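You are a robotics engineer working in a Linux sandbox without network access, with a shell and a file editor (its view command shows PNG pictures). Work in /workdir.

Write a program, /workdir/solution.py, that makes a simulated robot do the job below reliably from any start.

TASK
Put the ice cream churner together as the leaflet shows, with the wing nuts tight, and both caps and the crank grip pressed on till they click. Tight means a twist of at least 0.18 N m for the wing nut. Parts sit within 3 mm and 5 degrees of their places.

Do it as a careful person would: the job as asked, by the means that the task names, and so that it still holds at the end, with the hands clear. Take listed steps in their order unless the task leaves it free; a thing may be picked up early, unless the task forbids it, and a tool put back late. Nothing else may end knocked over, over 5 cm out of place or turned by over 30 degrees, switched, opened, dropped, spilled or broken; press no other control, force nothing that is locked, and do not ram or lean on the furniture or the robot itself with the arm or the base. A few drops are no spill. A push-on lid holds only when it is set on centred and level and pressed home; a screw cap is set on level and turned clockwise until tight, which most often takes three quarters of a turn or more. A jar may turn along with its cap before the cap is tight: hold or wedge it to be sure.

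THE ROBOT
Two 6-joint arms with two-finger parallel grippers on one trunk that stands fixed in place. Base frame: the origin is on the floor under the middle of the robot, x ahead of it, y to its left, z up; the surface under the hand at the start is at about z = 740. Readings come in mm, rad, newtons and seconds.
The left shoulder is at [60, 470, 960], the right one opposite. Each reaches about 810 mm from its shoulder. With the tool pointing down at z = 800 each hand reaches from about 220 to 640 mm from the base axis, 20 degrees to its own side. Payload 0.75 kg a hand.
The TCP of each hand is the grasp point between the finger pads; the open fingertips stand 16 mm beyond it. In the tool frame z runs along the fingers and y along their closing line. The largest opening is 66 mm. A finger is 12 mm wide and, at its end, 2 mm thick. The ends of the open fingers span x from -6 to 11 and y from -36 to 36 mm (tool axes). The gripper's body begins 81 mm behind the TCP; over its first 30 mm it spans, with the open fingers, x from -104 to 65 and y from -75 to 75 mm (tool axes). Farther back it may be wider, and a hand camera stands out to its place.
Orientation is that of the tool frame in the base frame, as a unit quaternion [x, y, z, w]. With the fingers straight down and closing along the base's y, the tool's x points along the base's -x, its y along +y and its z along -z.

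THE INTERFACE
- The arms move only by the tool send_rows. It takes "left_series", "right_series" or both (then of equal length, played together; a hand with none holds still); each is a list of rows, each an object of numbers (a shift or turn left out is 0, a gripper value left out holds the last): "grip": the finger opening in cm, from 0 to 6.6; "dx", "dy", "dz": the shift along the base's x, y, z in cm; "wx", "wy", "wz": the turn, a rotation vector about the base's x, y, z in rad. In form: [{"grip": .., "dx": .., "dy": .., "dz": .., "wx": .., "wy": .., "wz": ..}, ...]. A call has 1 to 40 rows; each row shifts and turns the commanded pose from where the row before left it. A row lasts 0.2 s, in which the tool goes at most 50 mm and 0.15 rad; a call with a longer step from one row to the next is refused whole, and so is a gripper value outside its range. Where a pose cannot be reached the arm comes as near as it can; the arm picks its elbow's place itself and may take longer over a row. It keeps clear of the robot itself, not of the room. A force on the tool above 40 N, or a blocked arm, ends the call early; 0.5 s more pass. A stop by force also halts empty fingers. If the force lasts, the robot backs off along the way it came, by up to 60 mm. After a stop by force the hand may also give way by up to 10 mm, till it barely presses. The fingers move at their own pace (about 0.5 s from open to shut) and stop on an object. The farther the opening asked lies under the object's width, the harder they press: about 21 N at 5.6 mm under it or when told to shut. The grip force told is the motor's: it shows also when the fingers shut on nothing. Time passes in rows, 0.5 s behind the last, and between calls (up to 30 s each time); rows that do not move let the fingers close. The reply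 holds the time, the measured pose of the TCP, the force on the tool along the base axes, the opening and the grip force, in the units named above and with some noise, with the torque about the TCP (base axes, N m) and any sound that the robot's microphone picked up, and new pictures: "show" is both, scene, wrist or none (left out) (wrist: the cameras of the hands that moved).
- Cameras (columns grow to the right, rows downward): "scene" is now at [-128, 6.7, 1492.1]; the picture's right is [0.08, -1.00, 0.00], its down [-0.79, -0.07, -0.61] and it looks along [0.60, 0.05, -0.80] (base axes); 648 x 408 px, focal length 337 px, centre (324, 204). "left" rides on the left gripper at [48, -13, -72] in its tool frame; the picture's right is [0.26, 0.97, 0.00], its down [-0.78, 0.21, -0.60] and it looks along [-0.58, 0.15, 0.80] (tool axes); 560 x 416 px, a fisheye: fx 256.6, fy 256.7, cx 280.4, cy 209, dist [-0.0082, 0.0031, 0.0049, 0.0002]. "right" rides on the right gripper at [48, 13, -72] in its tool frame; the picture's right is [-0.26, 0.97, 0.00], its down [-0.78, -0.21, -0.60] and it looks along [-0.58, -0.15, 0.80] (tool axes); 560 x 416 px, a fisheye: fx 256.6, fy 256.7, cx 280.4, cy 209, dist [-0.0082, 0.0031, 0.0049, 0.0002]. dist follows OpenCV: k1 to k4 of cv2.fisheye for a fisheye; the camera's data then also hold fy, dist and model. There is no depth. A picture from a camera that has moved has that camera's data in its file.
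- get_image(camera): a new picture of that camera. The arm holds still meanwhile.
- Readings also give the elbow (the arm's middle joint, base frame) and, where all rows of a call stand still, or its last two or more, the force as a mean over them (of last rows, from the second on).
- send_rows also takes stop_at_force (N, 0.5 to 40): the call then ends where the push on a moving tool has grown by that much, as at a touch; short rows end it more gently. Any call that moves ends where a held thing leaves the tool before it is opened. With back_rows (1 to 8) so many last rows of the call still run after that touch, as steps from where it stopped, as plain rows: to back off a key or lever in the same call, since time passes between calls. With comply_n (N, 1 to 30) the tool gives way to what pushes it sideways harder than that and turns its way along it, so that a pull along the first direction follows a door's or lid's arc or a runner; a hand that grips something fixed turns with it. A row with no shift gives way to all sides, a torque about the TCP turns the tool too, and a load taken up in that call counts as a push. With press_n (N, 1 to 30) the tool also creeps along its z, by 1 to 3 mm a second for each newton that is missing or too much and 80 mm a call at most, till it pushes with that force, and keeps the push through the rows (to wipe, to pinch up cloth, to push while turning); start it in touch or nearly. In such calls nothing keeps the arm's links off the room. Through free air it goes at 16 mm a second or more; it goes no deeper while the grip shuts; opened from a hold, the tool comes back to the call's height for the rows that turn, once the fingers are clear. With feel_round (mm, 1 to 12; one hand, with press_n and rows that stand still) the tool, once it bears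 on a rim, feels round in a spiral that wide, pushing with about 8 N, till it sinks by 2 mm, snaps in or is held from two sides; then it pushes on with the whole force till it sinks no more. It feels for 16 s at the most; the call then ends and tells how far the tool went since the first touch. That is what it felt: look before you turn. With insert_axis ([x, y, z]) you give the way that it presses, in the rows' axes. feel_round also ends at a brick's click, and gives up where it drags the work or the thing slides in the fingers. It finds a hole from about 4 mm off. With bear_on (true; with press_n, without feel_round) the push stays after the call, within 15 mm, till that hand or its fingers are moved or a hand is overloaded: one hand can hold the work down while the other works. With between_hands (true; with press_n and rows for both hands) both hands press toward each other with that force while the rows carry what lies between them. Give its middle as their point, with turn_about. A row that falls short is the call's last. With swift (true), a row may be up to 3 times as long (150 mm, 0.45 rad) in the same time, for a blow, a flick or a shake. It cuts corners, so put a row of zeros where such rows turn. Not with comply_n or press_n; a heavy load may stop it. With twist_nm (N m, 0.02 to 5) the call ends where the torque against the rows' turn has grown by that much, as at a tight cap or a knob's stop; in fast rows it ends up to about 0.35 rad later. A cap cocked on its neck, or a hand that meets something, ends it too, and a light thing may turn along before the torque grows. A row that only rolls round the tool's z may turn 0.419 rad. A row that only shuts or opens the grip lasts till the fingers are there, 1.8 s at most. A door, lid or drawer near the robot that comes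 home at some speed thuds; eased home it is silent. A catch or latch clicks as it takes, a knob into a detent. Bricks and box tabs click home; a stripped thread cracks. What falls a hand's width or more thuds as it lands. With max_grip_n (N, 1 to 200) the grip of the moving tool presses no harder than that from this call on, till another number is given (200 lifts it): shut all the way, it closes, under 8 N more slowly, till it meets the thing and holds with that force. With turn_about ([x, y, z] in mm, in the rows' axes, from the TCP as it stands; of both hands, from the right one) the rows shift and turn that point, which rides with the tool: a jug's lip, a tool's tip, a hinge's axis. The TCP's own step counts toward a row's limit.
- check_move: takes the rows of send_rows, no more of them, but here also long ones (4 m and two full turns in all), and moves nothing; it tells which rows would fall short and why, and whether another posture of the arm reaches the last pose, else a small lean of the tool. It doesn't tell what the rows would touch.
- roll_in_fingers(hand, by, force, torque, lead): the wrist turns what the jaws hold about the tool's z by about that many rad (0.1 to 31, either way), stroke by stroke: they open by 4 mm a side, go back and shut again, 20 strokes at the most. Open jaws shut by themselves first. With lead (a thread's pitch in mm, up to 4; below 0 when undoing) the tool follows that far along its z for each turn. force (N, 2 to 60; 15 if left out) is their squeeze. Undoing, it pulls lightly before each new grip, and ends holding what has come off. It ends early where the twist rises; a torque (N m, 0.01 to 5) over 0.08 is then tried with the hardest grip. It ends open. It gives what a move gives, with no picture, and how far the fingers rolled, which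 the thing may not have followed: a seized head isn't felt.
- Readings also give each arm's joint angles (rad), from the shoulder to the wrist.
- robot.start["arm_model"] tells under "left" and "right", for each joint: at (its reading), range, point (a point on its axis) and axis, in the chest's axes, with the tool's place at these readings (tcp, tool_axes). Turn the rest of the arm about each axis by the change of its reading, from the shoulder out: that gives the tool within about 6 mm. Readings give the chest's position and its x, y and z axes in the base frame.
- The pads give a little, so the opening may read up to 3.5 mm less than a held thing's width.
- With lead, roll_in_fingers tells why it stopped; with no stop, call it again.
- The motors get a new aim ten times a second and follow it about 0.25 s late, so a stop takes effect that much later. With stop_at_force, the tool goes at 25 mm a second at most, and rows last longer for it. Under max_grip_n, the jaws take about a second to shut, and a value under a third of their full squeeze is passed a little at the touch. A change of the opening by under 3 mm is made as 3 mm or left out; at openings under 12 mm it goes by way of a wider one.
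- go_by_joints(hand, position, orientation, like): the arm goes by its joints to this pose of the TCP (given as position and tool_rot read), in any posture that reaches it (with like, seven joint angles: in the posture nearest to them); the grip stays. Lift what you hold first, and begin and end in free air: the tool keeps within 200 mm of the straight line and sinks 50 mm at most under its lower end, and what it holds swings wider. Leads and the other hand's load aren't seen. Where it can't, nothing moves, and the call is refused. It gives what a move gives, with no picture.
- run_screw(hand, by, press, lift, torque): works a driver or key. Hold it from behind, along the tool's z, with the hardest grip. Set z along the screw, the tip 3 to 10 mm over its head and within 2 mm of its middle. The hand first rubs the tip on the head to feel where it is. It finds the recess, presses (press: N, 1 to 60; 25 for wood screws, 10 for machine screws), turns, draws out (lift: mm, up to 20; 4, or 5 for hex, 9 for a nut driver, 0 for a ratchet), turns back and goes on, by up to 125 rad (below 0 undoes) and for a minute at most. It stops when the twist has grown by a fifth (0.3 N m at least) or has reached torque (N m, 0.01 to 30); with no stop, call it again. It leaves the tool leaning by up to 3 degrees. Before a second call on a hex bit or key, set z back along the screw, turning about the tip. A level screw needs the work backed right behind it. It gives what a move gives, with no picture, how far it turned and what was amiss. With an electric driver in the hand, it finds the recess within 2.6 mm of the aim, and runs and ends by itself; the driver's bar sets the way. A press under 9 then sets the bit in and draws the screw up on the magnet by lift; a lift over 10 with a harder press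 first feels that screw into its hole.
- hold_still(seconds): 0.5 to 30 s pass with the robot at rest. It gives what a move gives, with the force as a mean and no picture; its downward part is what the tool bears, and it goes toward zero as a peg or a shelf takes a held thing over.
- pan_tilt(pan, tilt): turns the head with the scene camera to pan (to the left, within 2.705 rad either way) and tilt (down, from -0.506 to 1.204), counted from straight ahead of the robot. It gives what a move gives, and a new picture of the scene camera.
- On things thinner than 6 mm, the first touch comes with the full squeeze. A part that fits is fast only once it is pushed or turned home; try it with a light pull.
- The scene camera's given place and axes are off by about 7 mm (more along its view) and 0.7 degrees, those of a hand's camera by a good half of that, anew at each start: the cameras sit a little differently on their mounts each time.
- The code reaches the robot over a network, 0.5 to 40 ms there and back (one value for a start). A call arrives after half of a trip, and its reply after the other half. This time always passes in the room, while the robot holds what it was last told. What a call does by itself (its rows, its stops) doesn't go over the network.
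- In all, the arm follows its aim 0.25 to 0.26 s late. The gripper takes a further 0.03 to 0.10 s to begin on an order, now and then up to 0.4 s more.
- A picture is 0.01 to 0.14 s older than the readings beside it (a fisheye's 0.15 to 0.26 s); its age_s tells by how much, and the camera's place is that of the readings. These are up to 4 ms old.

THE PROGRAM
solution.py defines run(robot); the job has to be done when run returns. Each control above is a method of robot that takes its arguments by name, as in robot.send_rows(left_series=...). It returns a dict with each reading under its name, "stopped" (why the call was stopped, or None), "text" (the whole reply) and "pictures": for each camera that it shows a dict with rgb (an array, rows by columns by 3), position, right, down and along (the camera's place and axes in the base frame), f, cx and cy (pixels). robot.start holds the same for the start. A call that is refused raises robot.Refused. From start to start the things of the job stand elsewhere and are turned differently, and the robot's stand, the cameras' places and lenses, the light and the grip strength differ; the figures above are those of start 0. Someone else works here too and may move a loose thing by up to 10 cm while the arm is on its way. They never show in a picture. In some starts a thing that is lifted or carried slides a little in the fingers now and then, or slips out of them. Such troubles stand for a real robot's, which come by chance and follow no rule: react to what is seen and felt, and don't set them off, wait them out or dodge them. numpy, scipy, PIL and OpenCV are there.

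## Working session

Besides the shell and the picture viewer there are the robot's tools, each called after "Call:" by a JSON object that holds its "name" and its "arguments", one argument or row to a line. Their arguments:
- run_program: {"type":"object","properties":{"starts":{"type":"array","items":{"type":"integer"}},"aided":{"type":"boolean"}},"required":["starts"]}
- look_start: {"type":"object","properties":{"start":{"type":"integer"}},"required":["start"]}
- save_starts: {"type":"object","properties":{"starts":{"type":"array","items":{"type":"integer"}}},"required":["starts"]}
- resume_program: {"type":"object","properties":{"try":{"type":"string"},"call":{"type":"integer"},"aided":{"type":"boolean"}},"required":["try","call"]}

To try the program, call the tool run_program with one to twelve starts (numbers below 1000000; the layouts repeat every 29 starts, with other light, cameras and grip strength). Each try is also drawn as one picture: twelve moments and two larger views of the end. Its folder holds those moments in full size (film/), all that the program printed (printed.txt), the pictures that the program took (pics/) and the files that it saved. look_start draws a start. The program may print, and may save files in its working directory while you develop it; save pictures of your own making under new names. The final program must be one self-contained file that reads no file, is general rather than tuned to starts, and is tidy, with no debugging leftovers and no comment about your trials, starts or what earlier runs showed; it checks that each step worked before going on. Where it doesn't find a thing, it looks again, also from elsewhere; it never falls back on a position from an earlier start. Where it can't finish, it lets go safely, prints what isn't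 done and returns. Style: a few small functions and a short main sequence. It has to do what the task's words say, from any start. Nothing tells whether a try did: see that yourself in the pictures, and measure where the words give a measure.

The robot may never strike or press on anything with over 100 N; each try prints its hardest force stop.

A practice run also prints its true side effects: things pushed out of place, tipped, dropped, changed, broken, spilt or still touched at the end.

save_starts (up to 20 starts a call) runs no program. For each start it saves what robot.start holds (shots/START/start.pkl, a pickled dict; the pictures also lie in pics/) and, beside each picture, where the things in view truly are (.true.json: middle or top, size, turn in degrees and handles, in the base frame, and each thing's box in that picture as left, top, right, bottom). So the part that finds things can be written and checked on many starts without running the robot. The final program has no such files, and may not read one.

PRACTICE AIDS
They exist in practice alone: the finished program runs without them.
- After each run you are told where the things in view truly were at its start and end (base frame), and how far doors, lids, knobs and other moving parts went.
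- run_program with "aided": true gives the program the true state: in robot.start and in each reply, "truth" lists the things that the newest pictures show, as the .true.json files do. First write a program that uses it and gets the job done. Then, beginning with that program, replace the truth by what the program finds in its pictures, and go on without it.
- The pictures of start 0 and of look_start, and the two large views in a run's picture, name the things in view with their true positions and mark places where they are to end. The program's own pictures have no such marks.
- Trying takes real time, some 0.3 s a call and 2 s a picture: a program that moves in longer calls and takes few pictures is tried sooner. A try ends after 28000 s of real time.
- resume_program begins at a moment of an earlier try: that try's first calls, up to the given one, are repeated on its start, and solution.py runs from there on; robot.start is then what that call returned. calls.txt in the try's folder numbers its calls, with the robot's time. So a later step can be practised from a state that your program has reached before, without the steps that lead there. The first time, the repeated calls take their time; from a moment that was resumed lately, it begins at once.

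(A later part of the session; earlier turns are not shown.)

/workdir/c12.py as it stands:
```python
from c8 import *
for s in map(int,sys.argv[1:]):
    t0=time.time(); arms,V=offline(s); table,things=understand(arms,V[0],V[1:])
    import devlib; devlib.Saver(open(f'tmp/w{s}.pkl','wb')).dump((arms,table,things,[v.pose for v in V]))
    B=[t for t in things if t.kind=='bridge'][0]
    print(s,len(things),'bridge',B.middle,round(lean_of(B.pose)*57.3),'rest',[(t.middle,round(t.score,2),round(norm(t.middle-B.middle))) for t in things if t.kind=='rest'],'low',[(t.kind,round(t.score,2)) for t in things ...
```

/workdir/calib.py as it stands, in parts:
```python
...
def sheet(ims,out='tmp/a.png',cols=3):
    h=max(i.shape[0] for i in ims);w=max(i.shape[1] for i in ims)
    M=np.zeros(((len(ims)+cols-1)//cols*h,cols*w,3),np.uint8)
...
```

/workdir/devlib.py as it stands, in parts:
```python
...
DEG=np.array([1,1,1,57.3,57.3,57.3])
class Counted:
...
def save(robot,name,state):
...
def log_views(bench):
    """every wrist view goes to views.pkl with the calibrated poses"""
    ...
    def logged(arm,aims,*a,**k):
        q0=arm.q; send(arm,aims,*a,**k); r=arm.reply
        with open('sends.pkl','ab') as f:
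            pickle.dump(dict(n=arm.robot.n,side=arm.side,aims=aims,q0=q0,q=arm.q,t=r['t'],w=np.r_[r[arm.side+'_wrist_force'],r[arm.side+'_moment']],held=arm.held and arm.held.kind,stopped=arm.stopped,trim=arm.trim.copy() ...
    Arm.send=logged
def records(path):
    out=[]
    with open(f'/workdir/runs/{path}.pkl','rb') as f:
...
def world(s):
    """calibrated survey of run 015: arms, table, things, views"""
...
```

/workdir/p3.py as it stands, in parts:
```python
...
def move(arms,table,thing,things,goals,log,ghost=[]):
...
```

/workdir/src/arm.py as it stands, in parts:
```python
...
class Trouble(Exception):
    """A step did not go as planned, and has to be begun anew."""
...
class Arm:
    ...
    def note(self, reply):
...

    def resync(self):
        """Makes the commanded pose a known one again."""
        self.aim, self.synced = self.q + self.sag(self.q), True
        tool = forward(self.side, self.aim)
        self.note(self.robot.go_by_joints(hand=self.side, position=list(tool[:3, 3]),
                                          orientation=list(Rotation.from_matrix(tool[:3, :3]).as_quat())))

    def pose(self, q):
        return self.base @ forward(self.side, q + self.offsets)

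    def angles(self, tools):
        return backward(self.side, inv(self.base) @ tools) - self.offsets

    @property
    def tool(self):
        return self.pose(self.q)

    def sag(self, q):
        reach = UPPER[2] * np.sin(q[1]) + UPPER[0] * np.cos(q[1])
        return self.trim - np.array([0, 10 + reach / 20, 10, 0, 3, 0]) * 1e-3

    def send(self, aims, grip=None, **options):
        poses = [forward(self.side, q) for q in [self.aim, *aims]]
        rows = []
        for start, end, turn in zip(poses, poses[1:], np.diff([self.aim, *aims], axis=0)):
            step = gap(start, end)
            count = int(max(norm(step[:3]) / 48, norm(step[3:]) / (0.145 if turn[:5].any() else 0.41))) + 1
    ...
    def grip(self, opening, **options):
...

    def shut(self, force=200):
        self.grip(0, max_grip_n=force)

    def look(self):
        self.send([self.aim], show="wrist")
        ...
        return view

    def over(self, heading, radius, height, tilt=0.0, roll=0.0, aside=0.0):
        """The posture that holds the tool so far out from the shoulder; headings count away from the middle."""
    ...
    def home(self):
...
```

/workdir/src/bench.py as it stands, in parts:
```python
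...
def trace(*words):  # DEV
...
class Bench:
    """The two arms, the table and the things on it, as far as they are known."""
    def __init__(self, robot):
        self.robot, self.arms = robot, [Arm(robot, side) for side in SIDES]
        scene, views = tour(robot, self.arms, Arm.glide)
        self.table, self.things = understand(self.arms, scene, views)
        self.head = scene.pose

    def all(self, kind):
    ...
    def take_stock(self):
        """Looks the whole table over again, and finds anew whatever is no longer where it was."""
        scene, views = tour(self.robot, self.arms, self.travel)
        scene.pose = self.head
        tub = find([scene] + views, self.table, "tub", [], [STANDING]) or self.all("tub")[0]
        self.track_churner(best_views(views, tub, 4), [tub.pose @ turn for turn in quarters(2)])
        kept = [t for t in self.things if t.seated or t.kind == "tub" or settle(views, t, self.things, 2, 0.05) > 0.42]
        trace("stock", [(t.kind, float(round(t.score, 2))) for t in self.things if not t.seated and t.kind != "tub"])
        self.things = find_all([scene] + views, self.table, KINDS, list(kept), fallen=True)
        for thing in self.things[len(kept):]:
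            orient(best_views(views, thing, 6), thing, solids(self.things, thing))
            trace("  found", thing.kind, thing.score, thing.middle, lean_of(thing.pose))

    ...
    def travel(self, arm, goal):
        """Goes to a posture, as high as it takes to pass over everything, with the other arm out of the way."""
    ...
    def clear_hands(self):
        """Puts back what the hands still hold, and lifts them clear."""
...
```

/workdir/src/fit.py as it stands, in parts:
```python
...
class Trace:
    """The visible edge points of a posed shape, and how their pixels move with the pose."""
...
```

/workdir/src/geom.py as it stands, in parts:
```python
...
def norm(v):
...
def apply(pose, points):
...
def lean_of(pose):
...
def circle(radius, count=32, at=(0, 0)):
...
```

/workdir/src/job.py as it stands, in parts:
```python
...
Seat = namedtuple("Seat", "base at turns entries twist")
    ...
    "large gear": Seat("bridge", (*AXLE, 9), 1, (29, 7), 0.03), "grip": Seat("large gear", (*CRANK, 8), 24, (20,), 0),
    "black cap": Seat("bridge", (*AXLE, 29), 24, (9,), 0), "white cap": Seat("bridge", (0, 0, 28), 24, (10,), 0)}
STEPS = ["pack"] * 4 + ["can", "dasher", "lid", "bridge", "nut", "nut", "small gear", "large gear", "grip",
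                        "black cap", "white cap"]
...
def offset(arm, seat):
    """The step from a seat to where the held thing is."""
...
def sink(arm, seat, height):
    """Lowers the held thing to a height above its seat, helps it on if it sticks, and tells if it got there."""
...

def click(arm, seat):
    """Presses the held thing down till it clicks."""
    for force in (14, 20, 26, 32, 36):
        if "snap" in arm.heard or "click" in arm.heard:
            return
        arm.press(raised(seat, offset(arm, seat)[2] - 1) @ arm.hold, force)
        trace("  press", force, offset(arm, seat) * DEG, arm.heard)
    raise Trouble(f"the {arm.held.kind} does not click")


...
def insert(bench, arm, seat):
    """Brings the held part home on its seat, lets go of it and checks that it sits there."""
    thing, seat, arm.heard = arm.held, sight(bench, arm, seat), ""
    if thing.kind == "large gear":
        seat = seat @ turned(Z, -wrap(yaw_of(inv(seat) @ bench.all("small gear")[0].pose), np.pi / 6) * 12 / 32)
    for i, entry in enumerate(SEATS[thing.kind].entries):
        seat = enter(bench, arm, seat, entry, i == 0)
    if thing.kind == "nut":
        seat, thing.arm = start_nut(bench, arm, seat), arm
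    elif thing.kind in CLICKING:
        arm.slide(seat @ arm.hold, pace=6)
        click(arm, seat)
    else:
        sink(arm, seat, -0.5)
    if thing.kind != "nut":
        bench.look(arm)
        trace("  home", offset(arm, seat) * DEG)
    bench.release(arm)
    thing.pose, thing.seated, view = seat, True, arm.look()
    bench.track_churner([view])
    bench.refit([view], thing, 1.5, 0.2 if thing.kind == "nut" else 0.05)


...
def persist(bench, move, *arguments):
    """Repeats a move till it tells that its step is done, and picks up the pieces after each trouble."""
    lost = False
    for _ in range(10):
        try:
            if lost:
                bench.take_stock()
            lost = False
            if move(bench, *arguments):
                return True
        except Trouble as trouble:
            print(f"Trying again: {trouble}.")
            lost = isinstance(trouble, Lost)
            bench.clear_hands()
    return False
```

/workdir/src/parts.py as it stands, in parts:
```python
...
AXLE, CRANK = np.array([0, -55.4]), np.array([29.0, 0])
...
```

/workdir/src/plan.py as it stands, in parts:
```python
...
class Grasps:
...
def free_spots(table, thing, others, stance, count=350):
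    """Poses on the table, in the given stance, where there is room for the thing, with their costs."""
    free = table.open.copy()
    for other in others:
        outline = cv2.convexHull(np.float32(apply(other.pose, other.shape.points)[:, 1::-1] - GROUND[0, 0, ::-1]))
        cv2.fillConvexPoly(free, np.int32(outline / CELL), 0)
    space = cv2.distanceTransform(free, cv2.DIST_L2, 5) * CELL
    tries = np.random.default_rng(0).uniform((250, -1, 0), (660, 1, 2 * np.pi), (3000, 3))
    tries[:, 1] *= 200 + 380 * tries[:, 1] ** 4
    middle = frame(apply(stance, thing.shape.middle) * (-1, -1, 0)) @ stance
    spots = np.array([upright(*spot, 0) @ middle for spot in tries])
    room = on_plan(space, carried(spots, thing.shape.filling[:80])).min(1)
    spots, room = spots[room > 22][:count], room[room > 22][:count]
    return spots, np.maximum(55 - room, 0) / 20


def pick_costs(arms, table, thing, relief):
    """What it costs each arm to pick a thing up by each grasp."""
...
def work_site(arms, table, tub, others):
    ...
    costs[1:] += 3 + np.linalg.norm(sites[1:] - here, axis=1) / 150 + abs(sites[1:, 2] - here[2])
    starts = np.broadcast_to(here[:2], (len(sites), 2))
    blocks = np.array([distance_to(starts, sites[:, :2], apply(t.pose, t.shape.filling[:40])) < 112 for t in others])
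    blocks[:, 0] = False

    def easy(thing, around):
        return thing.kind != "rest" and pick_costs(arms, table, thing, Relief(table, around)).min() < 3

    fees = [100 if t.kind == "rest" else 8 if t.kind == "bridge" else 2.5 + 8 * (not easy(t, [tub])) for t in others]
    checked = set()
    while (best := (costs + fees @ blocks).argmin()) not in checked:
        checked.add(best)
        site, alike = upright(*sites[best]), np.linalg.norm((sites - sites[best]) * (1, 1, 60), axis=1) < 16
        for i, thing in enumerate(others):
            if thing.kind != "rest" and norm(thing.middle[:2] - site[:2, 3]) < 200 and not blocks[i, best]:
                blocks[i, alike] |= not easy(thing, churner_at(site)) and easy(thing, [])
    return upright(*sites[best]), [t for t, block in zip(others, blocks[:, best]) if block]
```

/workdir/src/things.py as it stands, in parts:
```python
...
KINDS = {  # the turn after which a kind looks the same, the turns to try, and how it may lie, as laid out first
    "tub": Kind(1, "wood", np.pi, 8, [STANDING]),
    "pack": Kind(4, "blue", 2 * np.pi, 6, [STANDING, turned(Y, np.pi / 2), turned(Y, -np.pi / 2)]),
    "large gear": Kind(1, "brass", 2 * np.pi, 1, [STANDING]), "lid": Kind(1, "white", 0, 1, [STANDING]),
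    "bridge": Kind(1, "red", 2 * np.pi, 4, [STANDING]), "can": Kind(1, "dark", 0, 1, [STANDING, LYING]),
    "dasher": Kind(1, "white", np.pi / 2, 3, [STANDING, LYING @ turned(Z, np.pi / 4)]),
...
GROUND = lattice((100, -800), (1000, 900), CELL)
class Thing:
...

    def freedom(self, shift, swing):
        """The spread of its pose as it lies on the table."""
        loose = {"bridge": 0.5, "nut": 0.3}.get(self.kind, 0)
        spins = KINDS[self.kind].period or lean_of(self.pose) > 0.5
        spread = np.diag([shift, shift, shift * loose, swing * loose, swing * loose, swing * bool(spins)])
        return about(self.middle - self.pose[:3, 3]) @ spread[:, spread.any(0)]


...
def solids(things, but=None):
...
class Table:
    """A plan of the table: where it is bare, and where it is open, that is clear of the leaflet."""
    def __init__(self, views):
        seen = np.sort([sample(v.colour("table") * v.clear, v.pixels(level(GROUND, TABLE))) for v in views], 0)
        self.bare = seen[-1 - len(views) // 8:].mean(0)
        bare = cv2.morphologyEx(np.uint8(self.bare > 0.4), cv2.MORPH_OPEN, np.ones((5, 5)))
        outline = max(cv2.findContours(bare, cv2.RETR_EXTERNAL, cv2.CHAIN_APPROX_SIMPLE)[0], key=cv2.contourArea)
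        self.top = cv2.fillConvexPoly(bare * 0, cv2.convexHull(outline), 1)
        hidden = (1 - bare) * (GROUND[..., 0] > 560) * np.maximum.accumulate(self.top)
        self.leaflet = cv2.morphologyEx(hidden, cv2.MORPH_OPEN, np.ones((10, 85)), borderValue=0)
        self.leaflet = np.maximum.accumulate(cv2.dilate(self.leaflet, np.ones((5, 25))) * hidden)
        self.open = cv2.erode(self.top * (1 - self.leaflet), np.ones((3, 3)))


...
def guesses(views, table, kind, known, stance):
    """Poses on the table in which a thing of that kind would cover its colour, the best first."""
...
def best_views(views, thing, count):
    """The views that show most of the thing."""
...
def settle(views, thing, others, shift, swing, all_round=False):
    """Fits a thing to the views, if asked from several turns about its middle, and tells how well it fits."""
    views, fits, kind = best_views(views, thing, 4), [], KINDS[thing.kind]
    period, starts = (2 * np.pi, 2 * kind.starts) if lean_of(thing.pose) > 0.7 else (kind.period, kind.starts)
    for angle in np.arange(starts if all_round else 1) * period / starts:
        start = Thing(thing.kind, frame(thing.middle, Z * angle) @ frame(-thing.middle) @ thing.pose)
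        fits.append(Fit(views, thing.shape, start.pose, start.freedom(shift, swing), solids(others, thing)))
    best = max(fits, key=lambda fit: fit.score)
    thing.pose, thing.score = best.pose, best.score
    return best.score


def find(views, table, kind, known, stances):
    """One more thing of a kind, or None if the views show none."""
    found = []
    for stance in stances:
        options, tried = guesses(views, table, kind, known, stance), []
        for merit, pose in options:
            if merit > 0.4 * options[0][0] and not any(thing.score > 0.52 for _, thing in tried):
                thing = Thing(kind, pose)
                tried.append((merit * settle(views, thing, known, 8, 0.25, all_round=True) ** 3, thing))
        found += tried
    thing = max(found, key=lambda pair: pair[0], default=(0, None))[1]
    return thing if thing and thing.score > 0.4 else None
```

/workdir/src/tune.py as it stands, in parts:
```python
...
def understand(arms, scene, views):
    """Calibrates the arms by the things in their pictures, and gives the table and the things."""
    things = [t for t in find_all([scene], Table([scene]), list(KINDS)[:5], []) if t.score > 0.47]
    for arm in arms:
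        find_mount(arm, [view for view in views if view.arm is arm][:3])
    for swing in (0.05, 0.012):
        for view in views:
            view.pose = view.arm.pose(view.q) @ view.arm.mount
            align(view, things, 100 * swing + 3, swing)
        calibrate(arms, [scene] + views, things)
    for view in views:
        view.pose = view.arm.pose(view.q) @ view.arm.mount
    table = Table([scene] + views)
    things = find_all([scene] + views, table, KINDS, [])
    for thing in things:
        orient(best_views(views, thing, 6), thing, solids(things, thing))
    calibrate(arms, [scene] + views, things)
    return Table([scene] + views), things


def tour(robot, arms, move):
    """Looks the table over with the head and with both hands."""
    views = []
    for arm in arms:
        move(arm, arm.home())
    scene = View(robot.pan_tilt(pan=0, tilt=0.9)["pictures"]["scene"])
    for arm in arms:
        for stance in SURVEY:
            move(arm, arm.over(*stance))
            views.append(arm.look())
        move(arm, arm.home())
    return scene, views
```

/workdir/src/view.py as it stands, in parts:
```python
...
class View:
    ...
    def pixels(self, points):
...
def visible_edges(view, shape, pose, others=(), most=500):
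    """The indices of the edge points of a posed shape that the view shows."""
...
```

View /workdir/tmp/a.png

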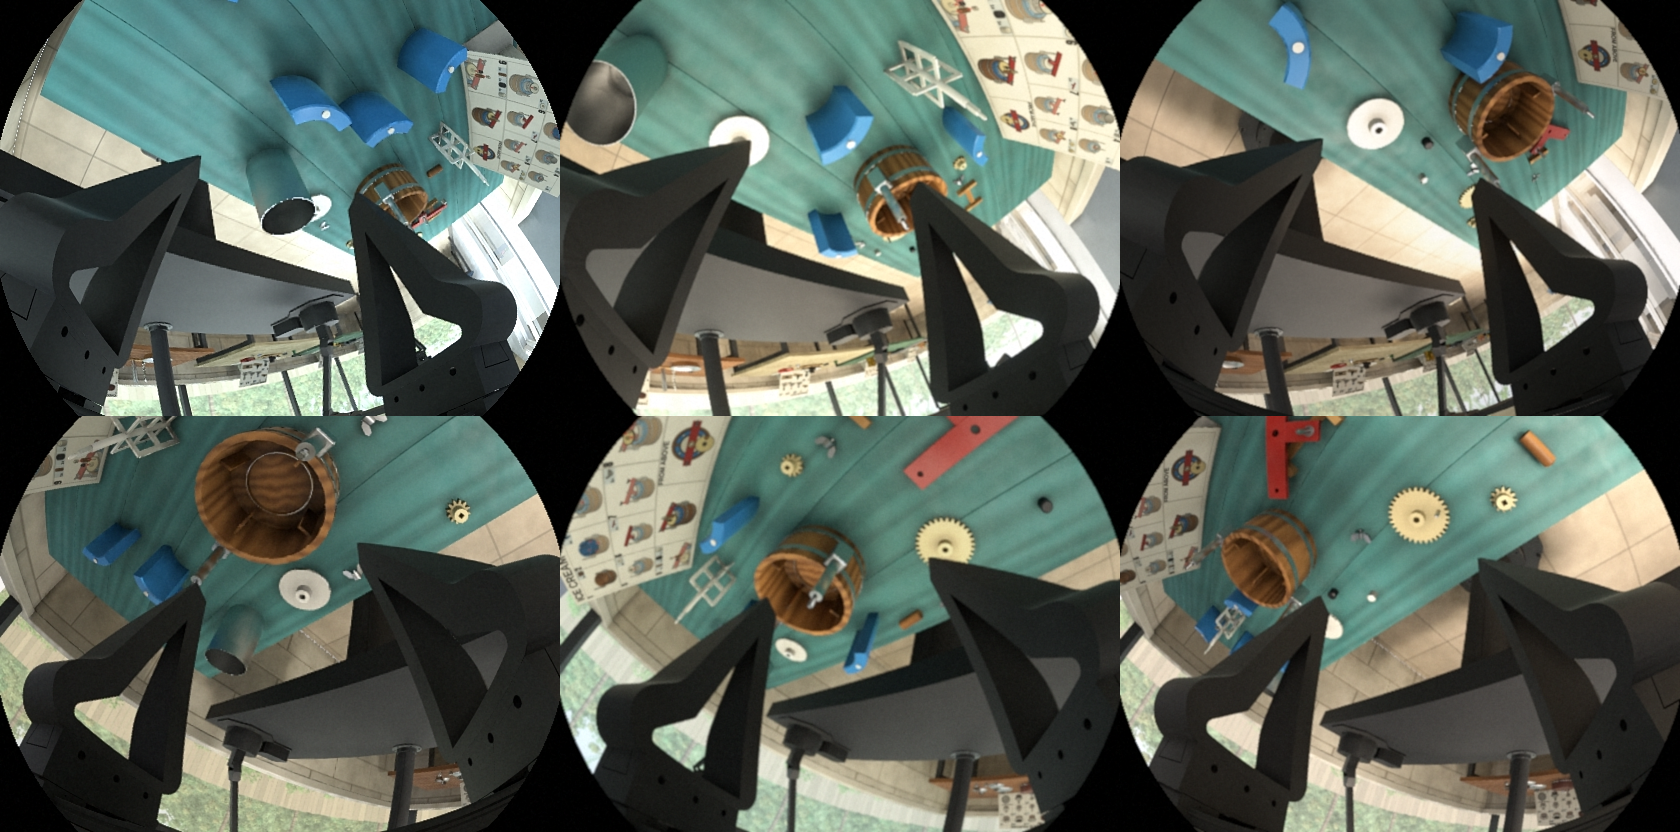

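```bash
cd /workdir; export OMP_NUM_THREADS=1 OPENBLAS_NUM_THREADS=1; cat > c14.py <<'E'
from devlib import *
from job import *
import things as TH
def best(views,table,kind,known,stances):
    found=[]
    for stance in stances:
        options=guesses(views,table,kind,known,stance)
        for merit,pose in options:
            if merit>0.4*options[0][0]:
                t=Thing(kind,pose); found.append((merit*settle(views,t,known,8,0.25,all_round=True)**3,merit,t))
    if not found: return None
    return max(found,key=lambda p:p[0])[1:]
for s in map(int,sys.argv[1:]):
    arms,table,things,V=world(s); line=[]
    for kind in KINDS:
        T=[t for t in things if t.kind==kind]
        f=best(V,table,kind,things,KINDS[kind].stances)
        t=T and best(V,table,kind,[x for x in things if x is not min(T,key=lambda t:t.score)],KINDS[kind].stances[:1])
        line.append('%s %s/%s'%(kind[:7],t and '%.2f,%.2f'%(t[1].score,t[0]),f and '%.2f,%.2f'%(f[1].score,f[0])))
    print(s,' | '.join(line),flush=True)
E
(python3 c14.py 1 2 4 6 > tmp/pa.txt 2>&1 & python3 c14.py 7 8 9 13 > tmp/pb.txt 2>&1; wait); cat tmp/pa.txt tmp/pb.txt
```

```text
1 tub 0.49,0.28/None | pack 0.58,0.57/None | large g 0.67,0.68/None | lid 0.69,0.65/0.16,0.09 | bridge 0.62,0.44/None | can []/0.41,0.32 | dasher 0.53,0.28/0.20,0.10 | small g 0.62,0.53/None | rest 0.68,0.25/None | grip 0.61,0.60/None | white c 0.59,0.40/0.28,0.10 | black c 0.62,0.25/0.93,0.11 | nut 0.55,0.70/0.35,0.19
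2 tub 0.54,0.23/None | pack 0.53,0.48/None | large g 0.73,0.56/None | lid 0.66,0.62/0.26,0.05 | bridge 0.71,0.56/None | can 0.48,0.25/0.25,0.12 | dasher 0.49,0.31/0.27,0.08 | small g 0.68,0.49/0.29,0.05 | rest []/0.29,0.06 | grip 0.77,0.68/0.31,0.18 | white c 0.64,0.24/0.56,0.14 | black c 0.62,0.45/0.58,0.11 | nut 0.70,0.53/0.37,0.31
4 tub 0.55,0.34/None | pack 0.59,0.58/None | large g 0.61,0.34/None | lid 0.77,0.60/0.24,0.09 | bridge 0.76,0.35/None | can 0.54,0.54/0.25,0.13 | dasher 0.58,0.18/0.31,0.11 | small g 0.70,0.38/0.20,0.04 | rest 0.74,0.22/None | grip 0.66,0.35/0.22,0.01 | white c 0.72,0.16/0.49,0.18 | black c 0.72,0.23/0.82,0.21 | nut 0.71,0.60/0.52,0.17
6 tub 0.52,0.35/None | pack 0.54,0.59/None | large g 0.70,0.61/0.14,0.03 | lid 0.74,0.62/0.30,0.08 | bridge 0.67,0.64/None | can 0.52,0.27/0.25,0.11 | dasher 0.54,0.23/0.25,0.24 | small g 0.67,0.49/0.26,0.04 | rest []/None | grip 0.61,0.46/0.31,0.17 | white c 0.59,0.61/0.28,0.35 | black c 0.67,0.51/0.39,0.17 | nut 0.74,0.76/0.46,0.30
7 tub 0.56,0.34/0.13,0.05 | pack 0.56,0.52/None | large g 0.64,0.64/0.12,0.04 | lid 0.77,0.66/0.22,0.23 | bridge 0.64,0.52/None | can 0.59,0.34/0.12,0.03 | dasher 0.60,0.24/0.25,0.26 | small g 0.53,0.51/0.28,0.08 | rest []/0.60,0.18 | grip 0.69,0.55/0.35,0.52 | white c 0.66,0.59/0.45,0.27 | black c 0.70,0.42/0.86,0.08 | nut 0.51,0.57/0.37,0.36
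8 tub 0.49,0.36/None | pack 0.53,0.55/None | large g 0.47,0.51/None | lid 0.64,0.47/0.22,0.13 | bridge 0.69,0.52/None | can 0.46,0.36/0.23,0.05 | dasher 0.51,0.28/0.23,0.17 | small g 0.69,0.48/0.16,0.03 | rest 0.69,0.27/None | grip 0.70,0.57/0.16,0.02 | white c 0.61,0.50/0.35,0.22 | black c 0.64,0.43/0.84,0.03 | nut 0.53,0.69/0.58,0.16
9 tub 0.48,0.34/None | pack 0.55,0.65/None | large g 0.60,0.56/0.23,0.03 | lid 0.67,0.60/0.27,0.09 | bridge 0.69,0.51/None | can 0.45,0.45/None | dasher 0.46,0.26/0.23,0.23 | small g 0.55,0.55/0.32,0.05 | rest 0.69,0.42/None | grip 0.64,0.61/0.35,0.01 | white c 0.60,0.35/0.45,0.24 | black c 0.58,0.41/0.52,0.04 | nut 0.48,0.66/0.41,0.30
13 tub 0.51,0.23/0.13,0.05 | pack 0.59,0.49/None | large g 0.62,0.68/0.19,0.05 | lid 0.69,0.66/0.16,0.04 | bridge 0.62,0.45/None | can 0.50,0.34/0.31,0.05 | dasher 0.54,0.15/0.23,0.06 | small g 0.63,0.46/0.27,0.12 | rest []/0.29,0.19 | grip 0.71,0.53/0.40,0.55 | white c 0.66,0.57/0.33,0.12 | black c 0.62,0.50/0.87,0.09 | nut 0.46,0.62/0.55,0.19
```

```bash
cd /workdir; export OMP_NUM_THREADS=1 OPENBLAS_NUM_THREADS=1; cat > c15.py <<'E'
import sys; A=sys.argv[1:]; sys.argv=sys.argv[:1]
from c14 import *
from calib import sheet
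ims=[]
for a in A:
    s,kind=a.split(':'); arms,table,things,V=world(int(s))
    m,t=best(V,table,kind,things,KINDS[kind].stances)
    W=best_views(V,t,4)
    print(a,t.score,m,t.middle,round(lean_of(t.pose),1),[len(Trace(v,t.shape,t.pose,solids(things)).index) for v in W],[(x.kind,round(norm(x.middle-t.middle))) for x in things if norm(x.middle-t.middle)<110])
    for v in W:
        c=v.pixels(t.middle); k=5
        im=cv2.warpAffine(v.rgb[...,::-1].copy(),np.array([[k,0,110-c[0]*k],[0,k,110-c[1]*k]]),(220,220),flags=cv2.INTER_CUBIC)
        for q in v.pixels(apply(t.pose,t.shape.points[visible_edges(v,t.shape,t.pose,solids(things),100)])): cv2.circle(im,tuple(np.round((q-c)*k+110).astype(int)),1,(255,0,255),-1)
        ims.append(im)
sheet(ims,cols=8)
E
python3 c15.py "1:black cap" "4:black cap" "7:black cap" "13:black cap" "2:white cap" "4:nut" "8:nut" "13:nut" "7:rest" "13:grip"
```

```text
1:black cap 0.9298501894022032 0.10810101356681637 [542.86 -51.28 748.  ] 0.0 [0, 0, 0, 0] [('bridge', 91), ('grip', 70)]
4:black cap 0.8152918002592295 0.21128256386933283 [538.2 362.8 748.8] 1.6 [32, 0, 0, 0] [('pack', 51)]
7:black cap 0.864929994025243 0.07572458176772962 [ 533.66 -204.1   748.8 ] 1.6 [0, 32, 0, 9] [('bridge', 95)]
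13:black cap 0.871581009718531 0.08594741286440416 [ 691.94 -159.49  748.8 ] 1.6 [30, 28, 29, 38] [('bridge', 41)]
2:white cap 0.5617872694302283 0.14337358509806467 [ 369.69 -397.95  747.5 ] 1.6 [153, 175, 186, 174] [('white cap', 89), ('nut', 4)]
4:nut 0.5240086404349714 0.17142074700323898 [ 308.25 -367.29  742.73] 1.9 [127, 103, 94, 42] [('small gear', 10)]
8:nut 0.582957538585517 0.1627691742758849 [ 716.5  -298.4   741.69] 0.3 [103, 106, 98, 105] [('bridge', 102)]
13:nut 0.5544982166695579 0.1934230884863735 [ 389.75 -298.8   745.69] 0.1 [117, 112, 126, 120] [('small gear', 5), ('grip', 83)]
7:rest 0.6026851173075063 0.1799750293773523 [ 568.7  -134.77  746.25] 0.0 [372, 336, 336, 204] [('bridge', 37)]
13:grip 0.4020131317808723 0.546370513539788 [ 642.24 -238.71  749.5 ] 1.6 [292, 280, 280, 295] [('bridge', 63), ('nut', 93)]
```

View /workdir/tmp/a.png

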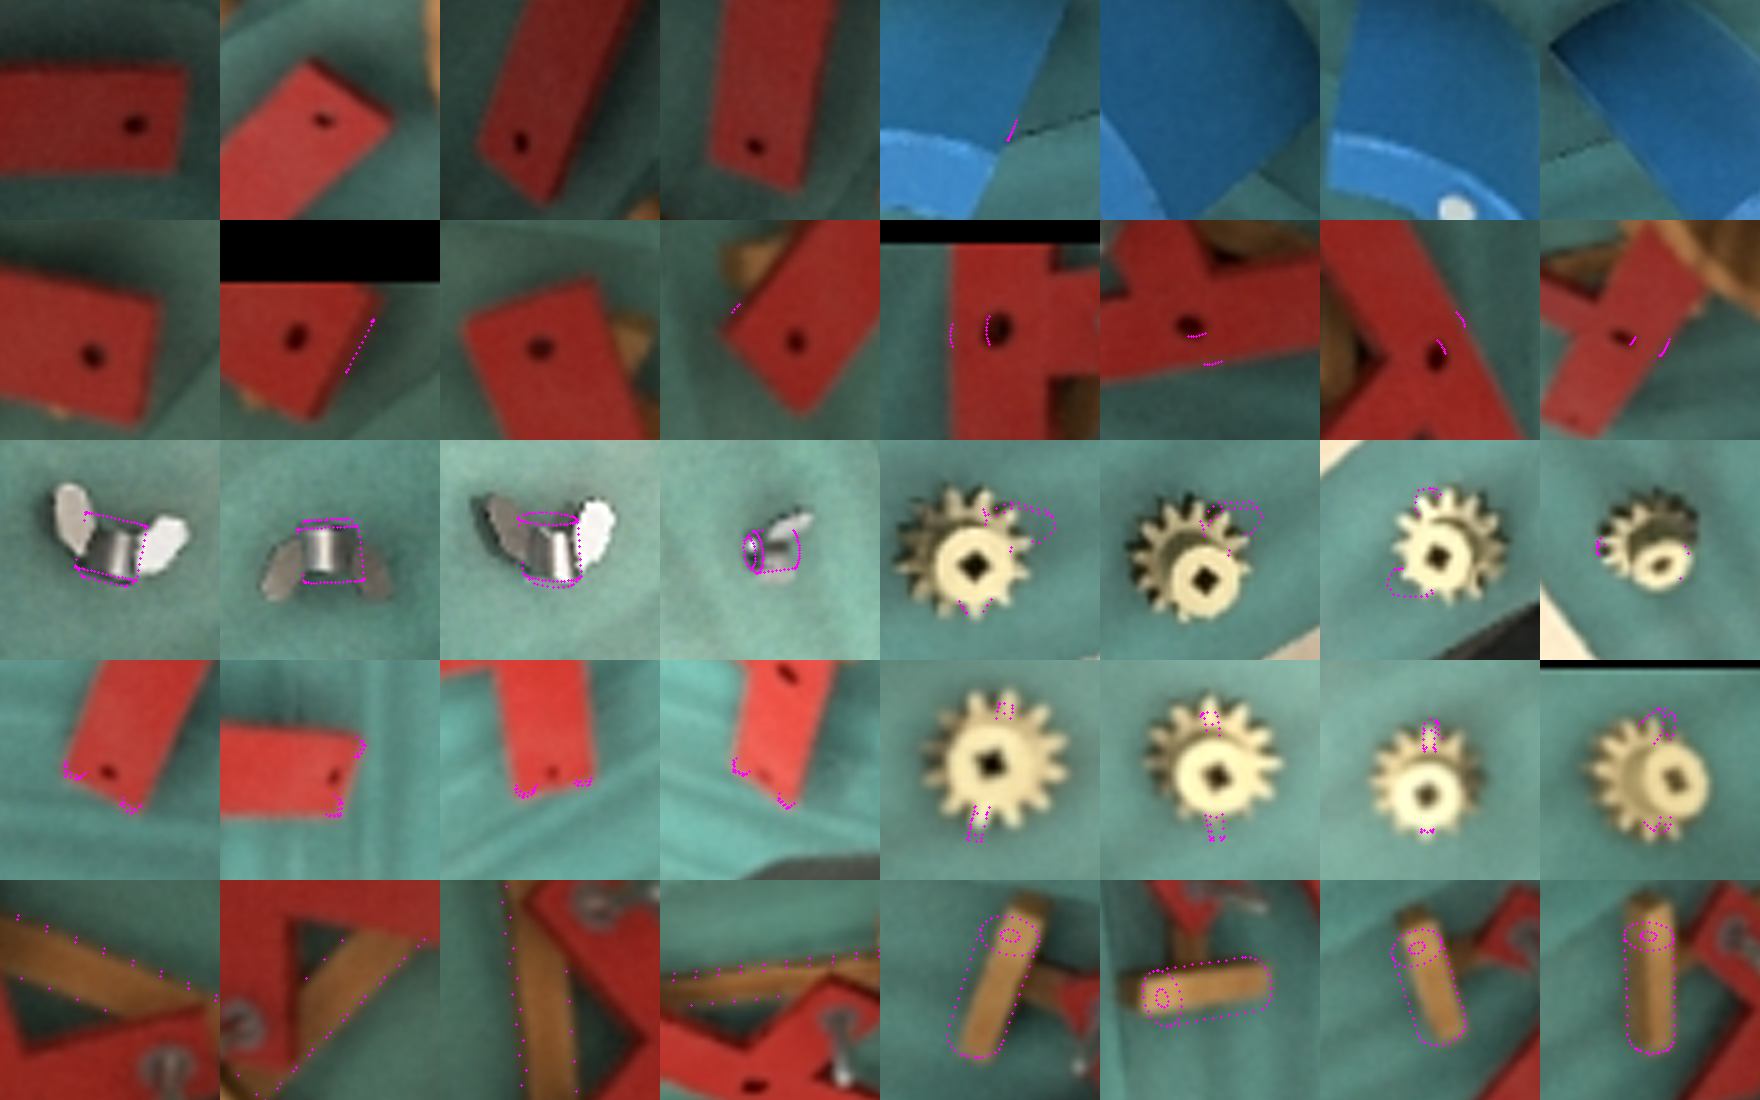

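```bash
cd /workdir; export OMP_NUM_THREADS=1 OPENBLAS_NUM_THREADS=1; python3 - <<'E'
p='src/things.py'; s=open(p).read()
s=s.replace('''    thing.pose, thing.score = best.pose, best.score
    return best.score
''','''    unhidden = sum(len(Trace(view, thing.shape, best.pose).index) for view in views)
    thing.pose, thing.score = best.pose, best.score * min(1, best.seen / (0.6 * unhidden + 1))
    return thing.score
''')
s=s.replace('''    return thing if thing and thing.score > 0.4 else None''','''    return thing if thing and thing.plain else None''')
s=s.replace('''    def freedom(self, shift, swing):''','''    @property
    def plain(self):
        """Whether the pictures showed enough of its edges; small things fit more easily by chance."""
        return self.score > (0.34 if np.ptp(self.shape.points) > 80 else 0.41)

    def freedom(self, shift, swing):''')
s=s.replace('''        self.open = cv2.erode(self.top * (1 - self.leaflet), np.ones((3, 3)))
''','''        self.open = self.vacant = cv2.erode(self.top * (1 - self.leaflet), np.ones((3, 3)))

    def avoid(self, point):
        """Keeps whatever covers the table near a point from being taken as room to set things down."""
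        covered = cv2.morphologyEx(np.uint8(self.bare < 0.4), cv2.MORPH_OPEN, np.ones((2, 2)))
        self.vacant = self.vacant * (1 - covered * (np.linalg.norm(GROUND - point[:2], axis=2) < 125))
''')
open(p,'w').write(s)

p='src/plan.py'; s=open(p).read()
s=s.replace("    free = table.open.copy()","    free = np.uint8(table.vacant).copy()")
s=s.replace('''    fees = [100 if t.kind == "rest" else 8 if t.kind == "bridge" else 2.5 + 8 * (not easy(t, [tub])) for t in others]''','''    fees = [100 if t.kind in ("rest", "bridge") else 2.5 + 8 * (not easy(t, [tub])) for t in others]''')
s=s.replace('''        return thing.kind != "rest" and pick_costs(''','''        return pick_costs(''')
open(p,'w').write(s)

p='src/tune.py'; s=open(p).read()
s=s.replace('''def tour(robot, arms, move):
    """Looks the table over with the head and with both hands."""''','''def tour(robot, arms, move, round_=0):
    """Looks the table over with the head and with both hands, from other places in each round."""''')
s=s.replace('''            move(arm, arm.over(*stance))''','''            move(arm, arm.over(*stance + np.sin(2.0 * round_) * np.array([0.14, 0, 0, 0, 0.45, 0])))''')
s=s.replace('''    return Table([scene] + views), things
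''','''    table = Table([scene] + views)
    for bridge in (thing for thing in things if thing.kind == "bridge"):
        table.avoid(bridge.middle)
    return table, things
''')
open(p,'w').write(s)

p='src/arm.py'; s=open(p).read()
s=s.replace('''        self.note(self.robot.go_by_joints(hand=self.side, position=list(tool[:3, 3]),
                                          orientation=list(Rotation.from_matrix(tool[:3, :3]).as_quat())))
''','''        with suppress(self.robot.Refused):
            self.note(self.robot.go_by_joints(hand=self.side, position=list(tool[:3, 3]),
                                              orientation=list(Rotation.from_matrix(tool[:3, :3]).as_quat())))
''')
s=s.replace('''    def shut(self, force=200):
        self.grip(0, max_grip_n=force)

''','')
open(p,'w').write(s)

p='src/bench.py'; s=open(p).read()
s=s.replace("        self.head = scene.pose\n","        self.head, self.rounds = scene.pose, 0\n")
s=s.replace('''        scene, views = tour(self.robot, self.arms, self.travel)
        scene.pose = self.head
''','''        self.rounds += 1
        scene, views = tour(self.robot, self.arms, self.travel, self.rounds)
        scene.pose, self.table.bare = self.head, np.maximum(self.table.bare, Table(views).bare)
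''')
s=s.replace('''        kept = [t for t in self.things if t.seated or t.kind == "tub" or settle(views, t, self.things, 2, 0.05) > 0.42]
''','''        kept = [t for t in self.things if t.seated or t.kind == "tub" or settle(views, t, self.things, 2, 0.05) and t.plain]
''')
open(p,'w').write(s)

p='src/job.py'; s=open(p).read()
s=s.replace('''    else:
        sink(arm, seat, -0.5)
    if thing.kind != "nut":
        bench.look(arm)
        trace("  home", offset(arm, seat) * DEG)
''','''    elif not any(sink_home(bench, arm, seat) for _ in range(2)):
        raise Trouble(f"the {thing.kind} does not go home")
''')
s=s.replace('''def click(arm, seat):''','''def sink_home(bench, arm, seat):
    """Lowers the held thing onto its seat, and tells if a picture shows it there."""
    sink(arm, seat, -0.5)
    bench.look(arm)
    trace("  home", offset(arm, seat) * DEG)
    return offset(arm, seat)[2] < 3 and norm(offset(arm, seat)[:2]) < 5 and norm(offset(arm, seat)[3:5]) < 0.1


def click(arm, seat):''')
s=s.replace("    for _ in range(10):\n        try:","    for _ in range(14):\n        try:")
s=s.replace('"black cap": Seat("bridge", (*AXLE, 29), 24, (9,), 0), "white cap": Seat("bridge", (0, 0, 28), 24, (10,), 0)}','"black cap": Seat("bridge", (*AXLE, 30), 24, (8,), 0), "white cap": Seat("bridge", (0, 0, 29), 24, (9,), 0)}')
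s+='''

def run(robot):
    bench, left = Bench(robot), list(STEPS)
    watch(bench)  # DEV
    if persist(bench, place_tub):
        while left and persist(bench, fit_part, left[0]):
            left.pop(0)
            keep(bench, f"s{len(STEPS) - len(left) - 1}")  # DEV
    with suppress(Trouble):
        bench.clear_hands()
        for arm in bench.arms:
            bench.travel(arm, arm.home())
    print(f"Not done: fitting the {', '.join(left)}." if left else "The churner is put together.")
'''
open(p,'w').write(s)
E
cat > solution.py <<'E'
import sys; sys.path.insert(0,'/workdir')
from devlib import *
import job
def run(robot): dev_run(robot)
E
cat >> devlib.py <<'E'
def dev_run(robot,troubles=7):
    """full job with logging; gives up after so many troubles"""
    import job,builtins,time
    r=Counted(robot); count=[0]; t0=time.time()
    def watch(bench):
        log_views(bench); save(r,'s',bench)
        print('things',[(t.kind,float(round(t.score,2))) for t in bench.things])
    job.watch=watch; job.keep=lambda bench,name:(save(r,name,bench),print('real %.0f s'%(time.time()-t0)))
    def say(*a,**k):
        print(*a,'@',r.n,flush=True)
        if a and str(a[0]).startswith('Trying') and 'otherwise' not in a[0]:
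            count[0]+=1
            if count[0]>troubles: raise SystemExit
    job.print=say
    try: job.run(r)
    except SystemExit: print('GAVE UP (dev limit)')
E
python3 - <<'E'
p='/workdir/devlib.py'; s=open(p).read()
s=s.replace("        q0=arm.q; send(arm,aims,*a,**k); r=arm.reply\n","""        q0=arm.q
        try: send(arm,aims,*a,**k)
        finally:
            if 'heard:' in arm.reply['text']: print('  HEARD',arm.robot.n,arm.reply['text'].partition('heard:')[2])
        r=arm.reply
""")
open(p,'w').write(s)
E
python3 c12.py 1 9
```

```text
1 17 bridge [ 591.69 -124.02  771.85] 1 rest [(array([ 556.79, -182.26,  746.25]), np.float64(0.63), 73)] low [('tub', np.float64(0.43)), ('pack', np.float64(0.52)), ('pack', np.float64(0.54)), ('can', np.float64(0.39)), ('dasher', np.float64(0.51)), ('nut', np.float64(0.53))] 48s
9 17 bridge [ 479.39 -366.65  758.45] 0 rest [(array([ 564.9 , -329.77,  746.25]), np.float64(0.63), 94)] low [('tub', np.float64(0.44)), ('pack', np.float64(0.5)), ('pack', np.float64(0.44)), ('pack', np.float64(0.46)), ('pack', np.float64(0.5)), ('large gear', np.float64(0.55)), ('lid', np.float64(0.52)), ('can', np.float64(0.4)), ('dasher', np.float64(0.4)), ('small gear', np.float64(0.48)), ('grip', np.float64(0.54)), ('white cap', np.float64(0.46)), ('black cap', np.float64(0.54)), ('nut', np.float64(0.46))] 74s
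```

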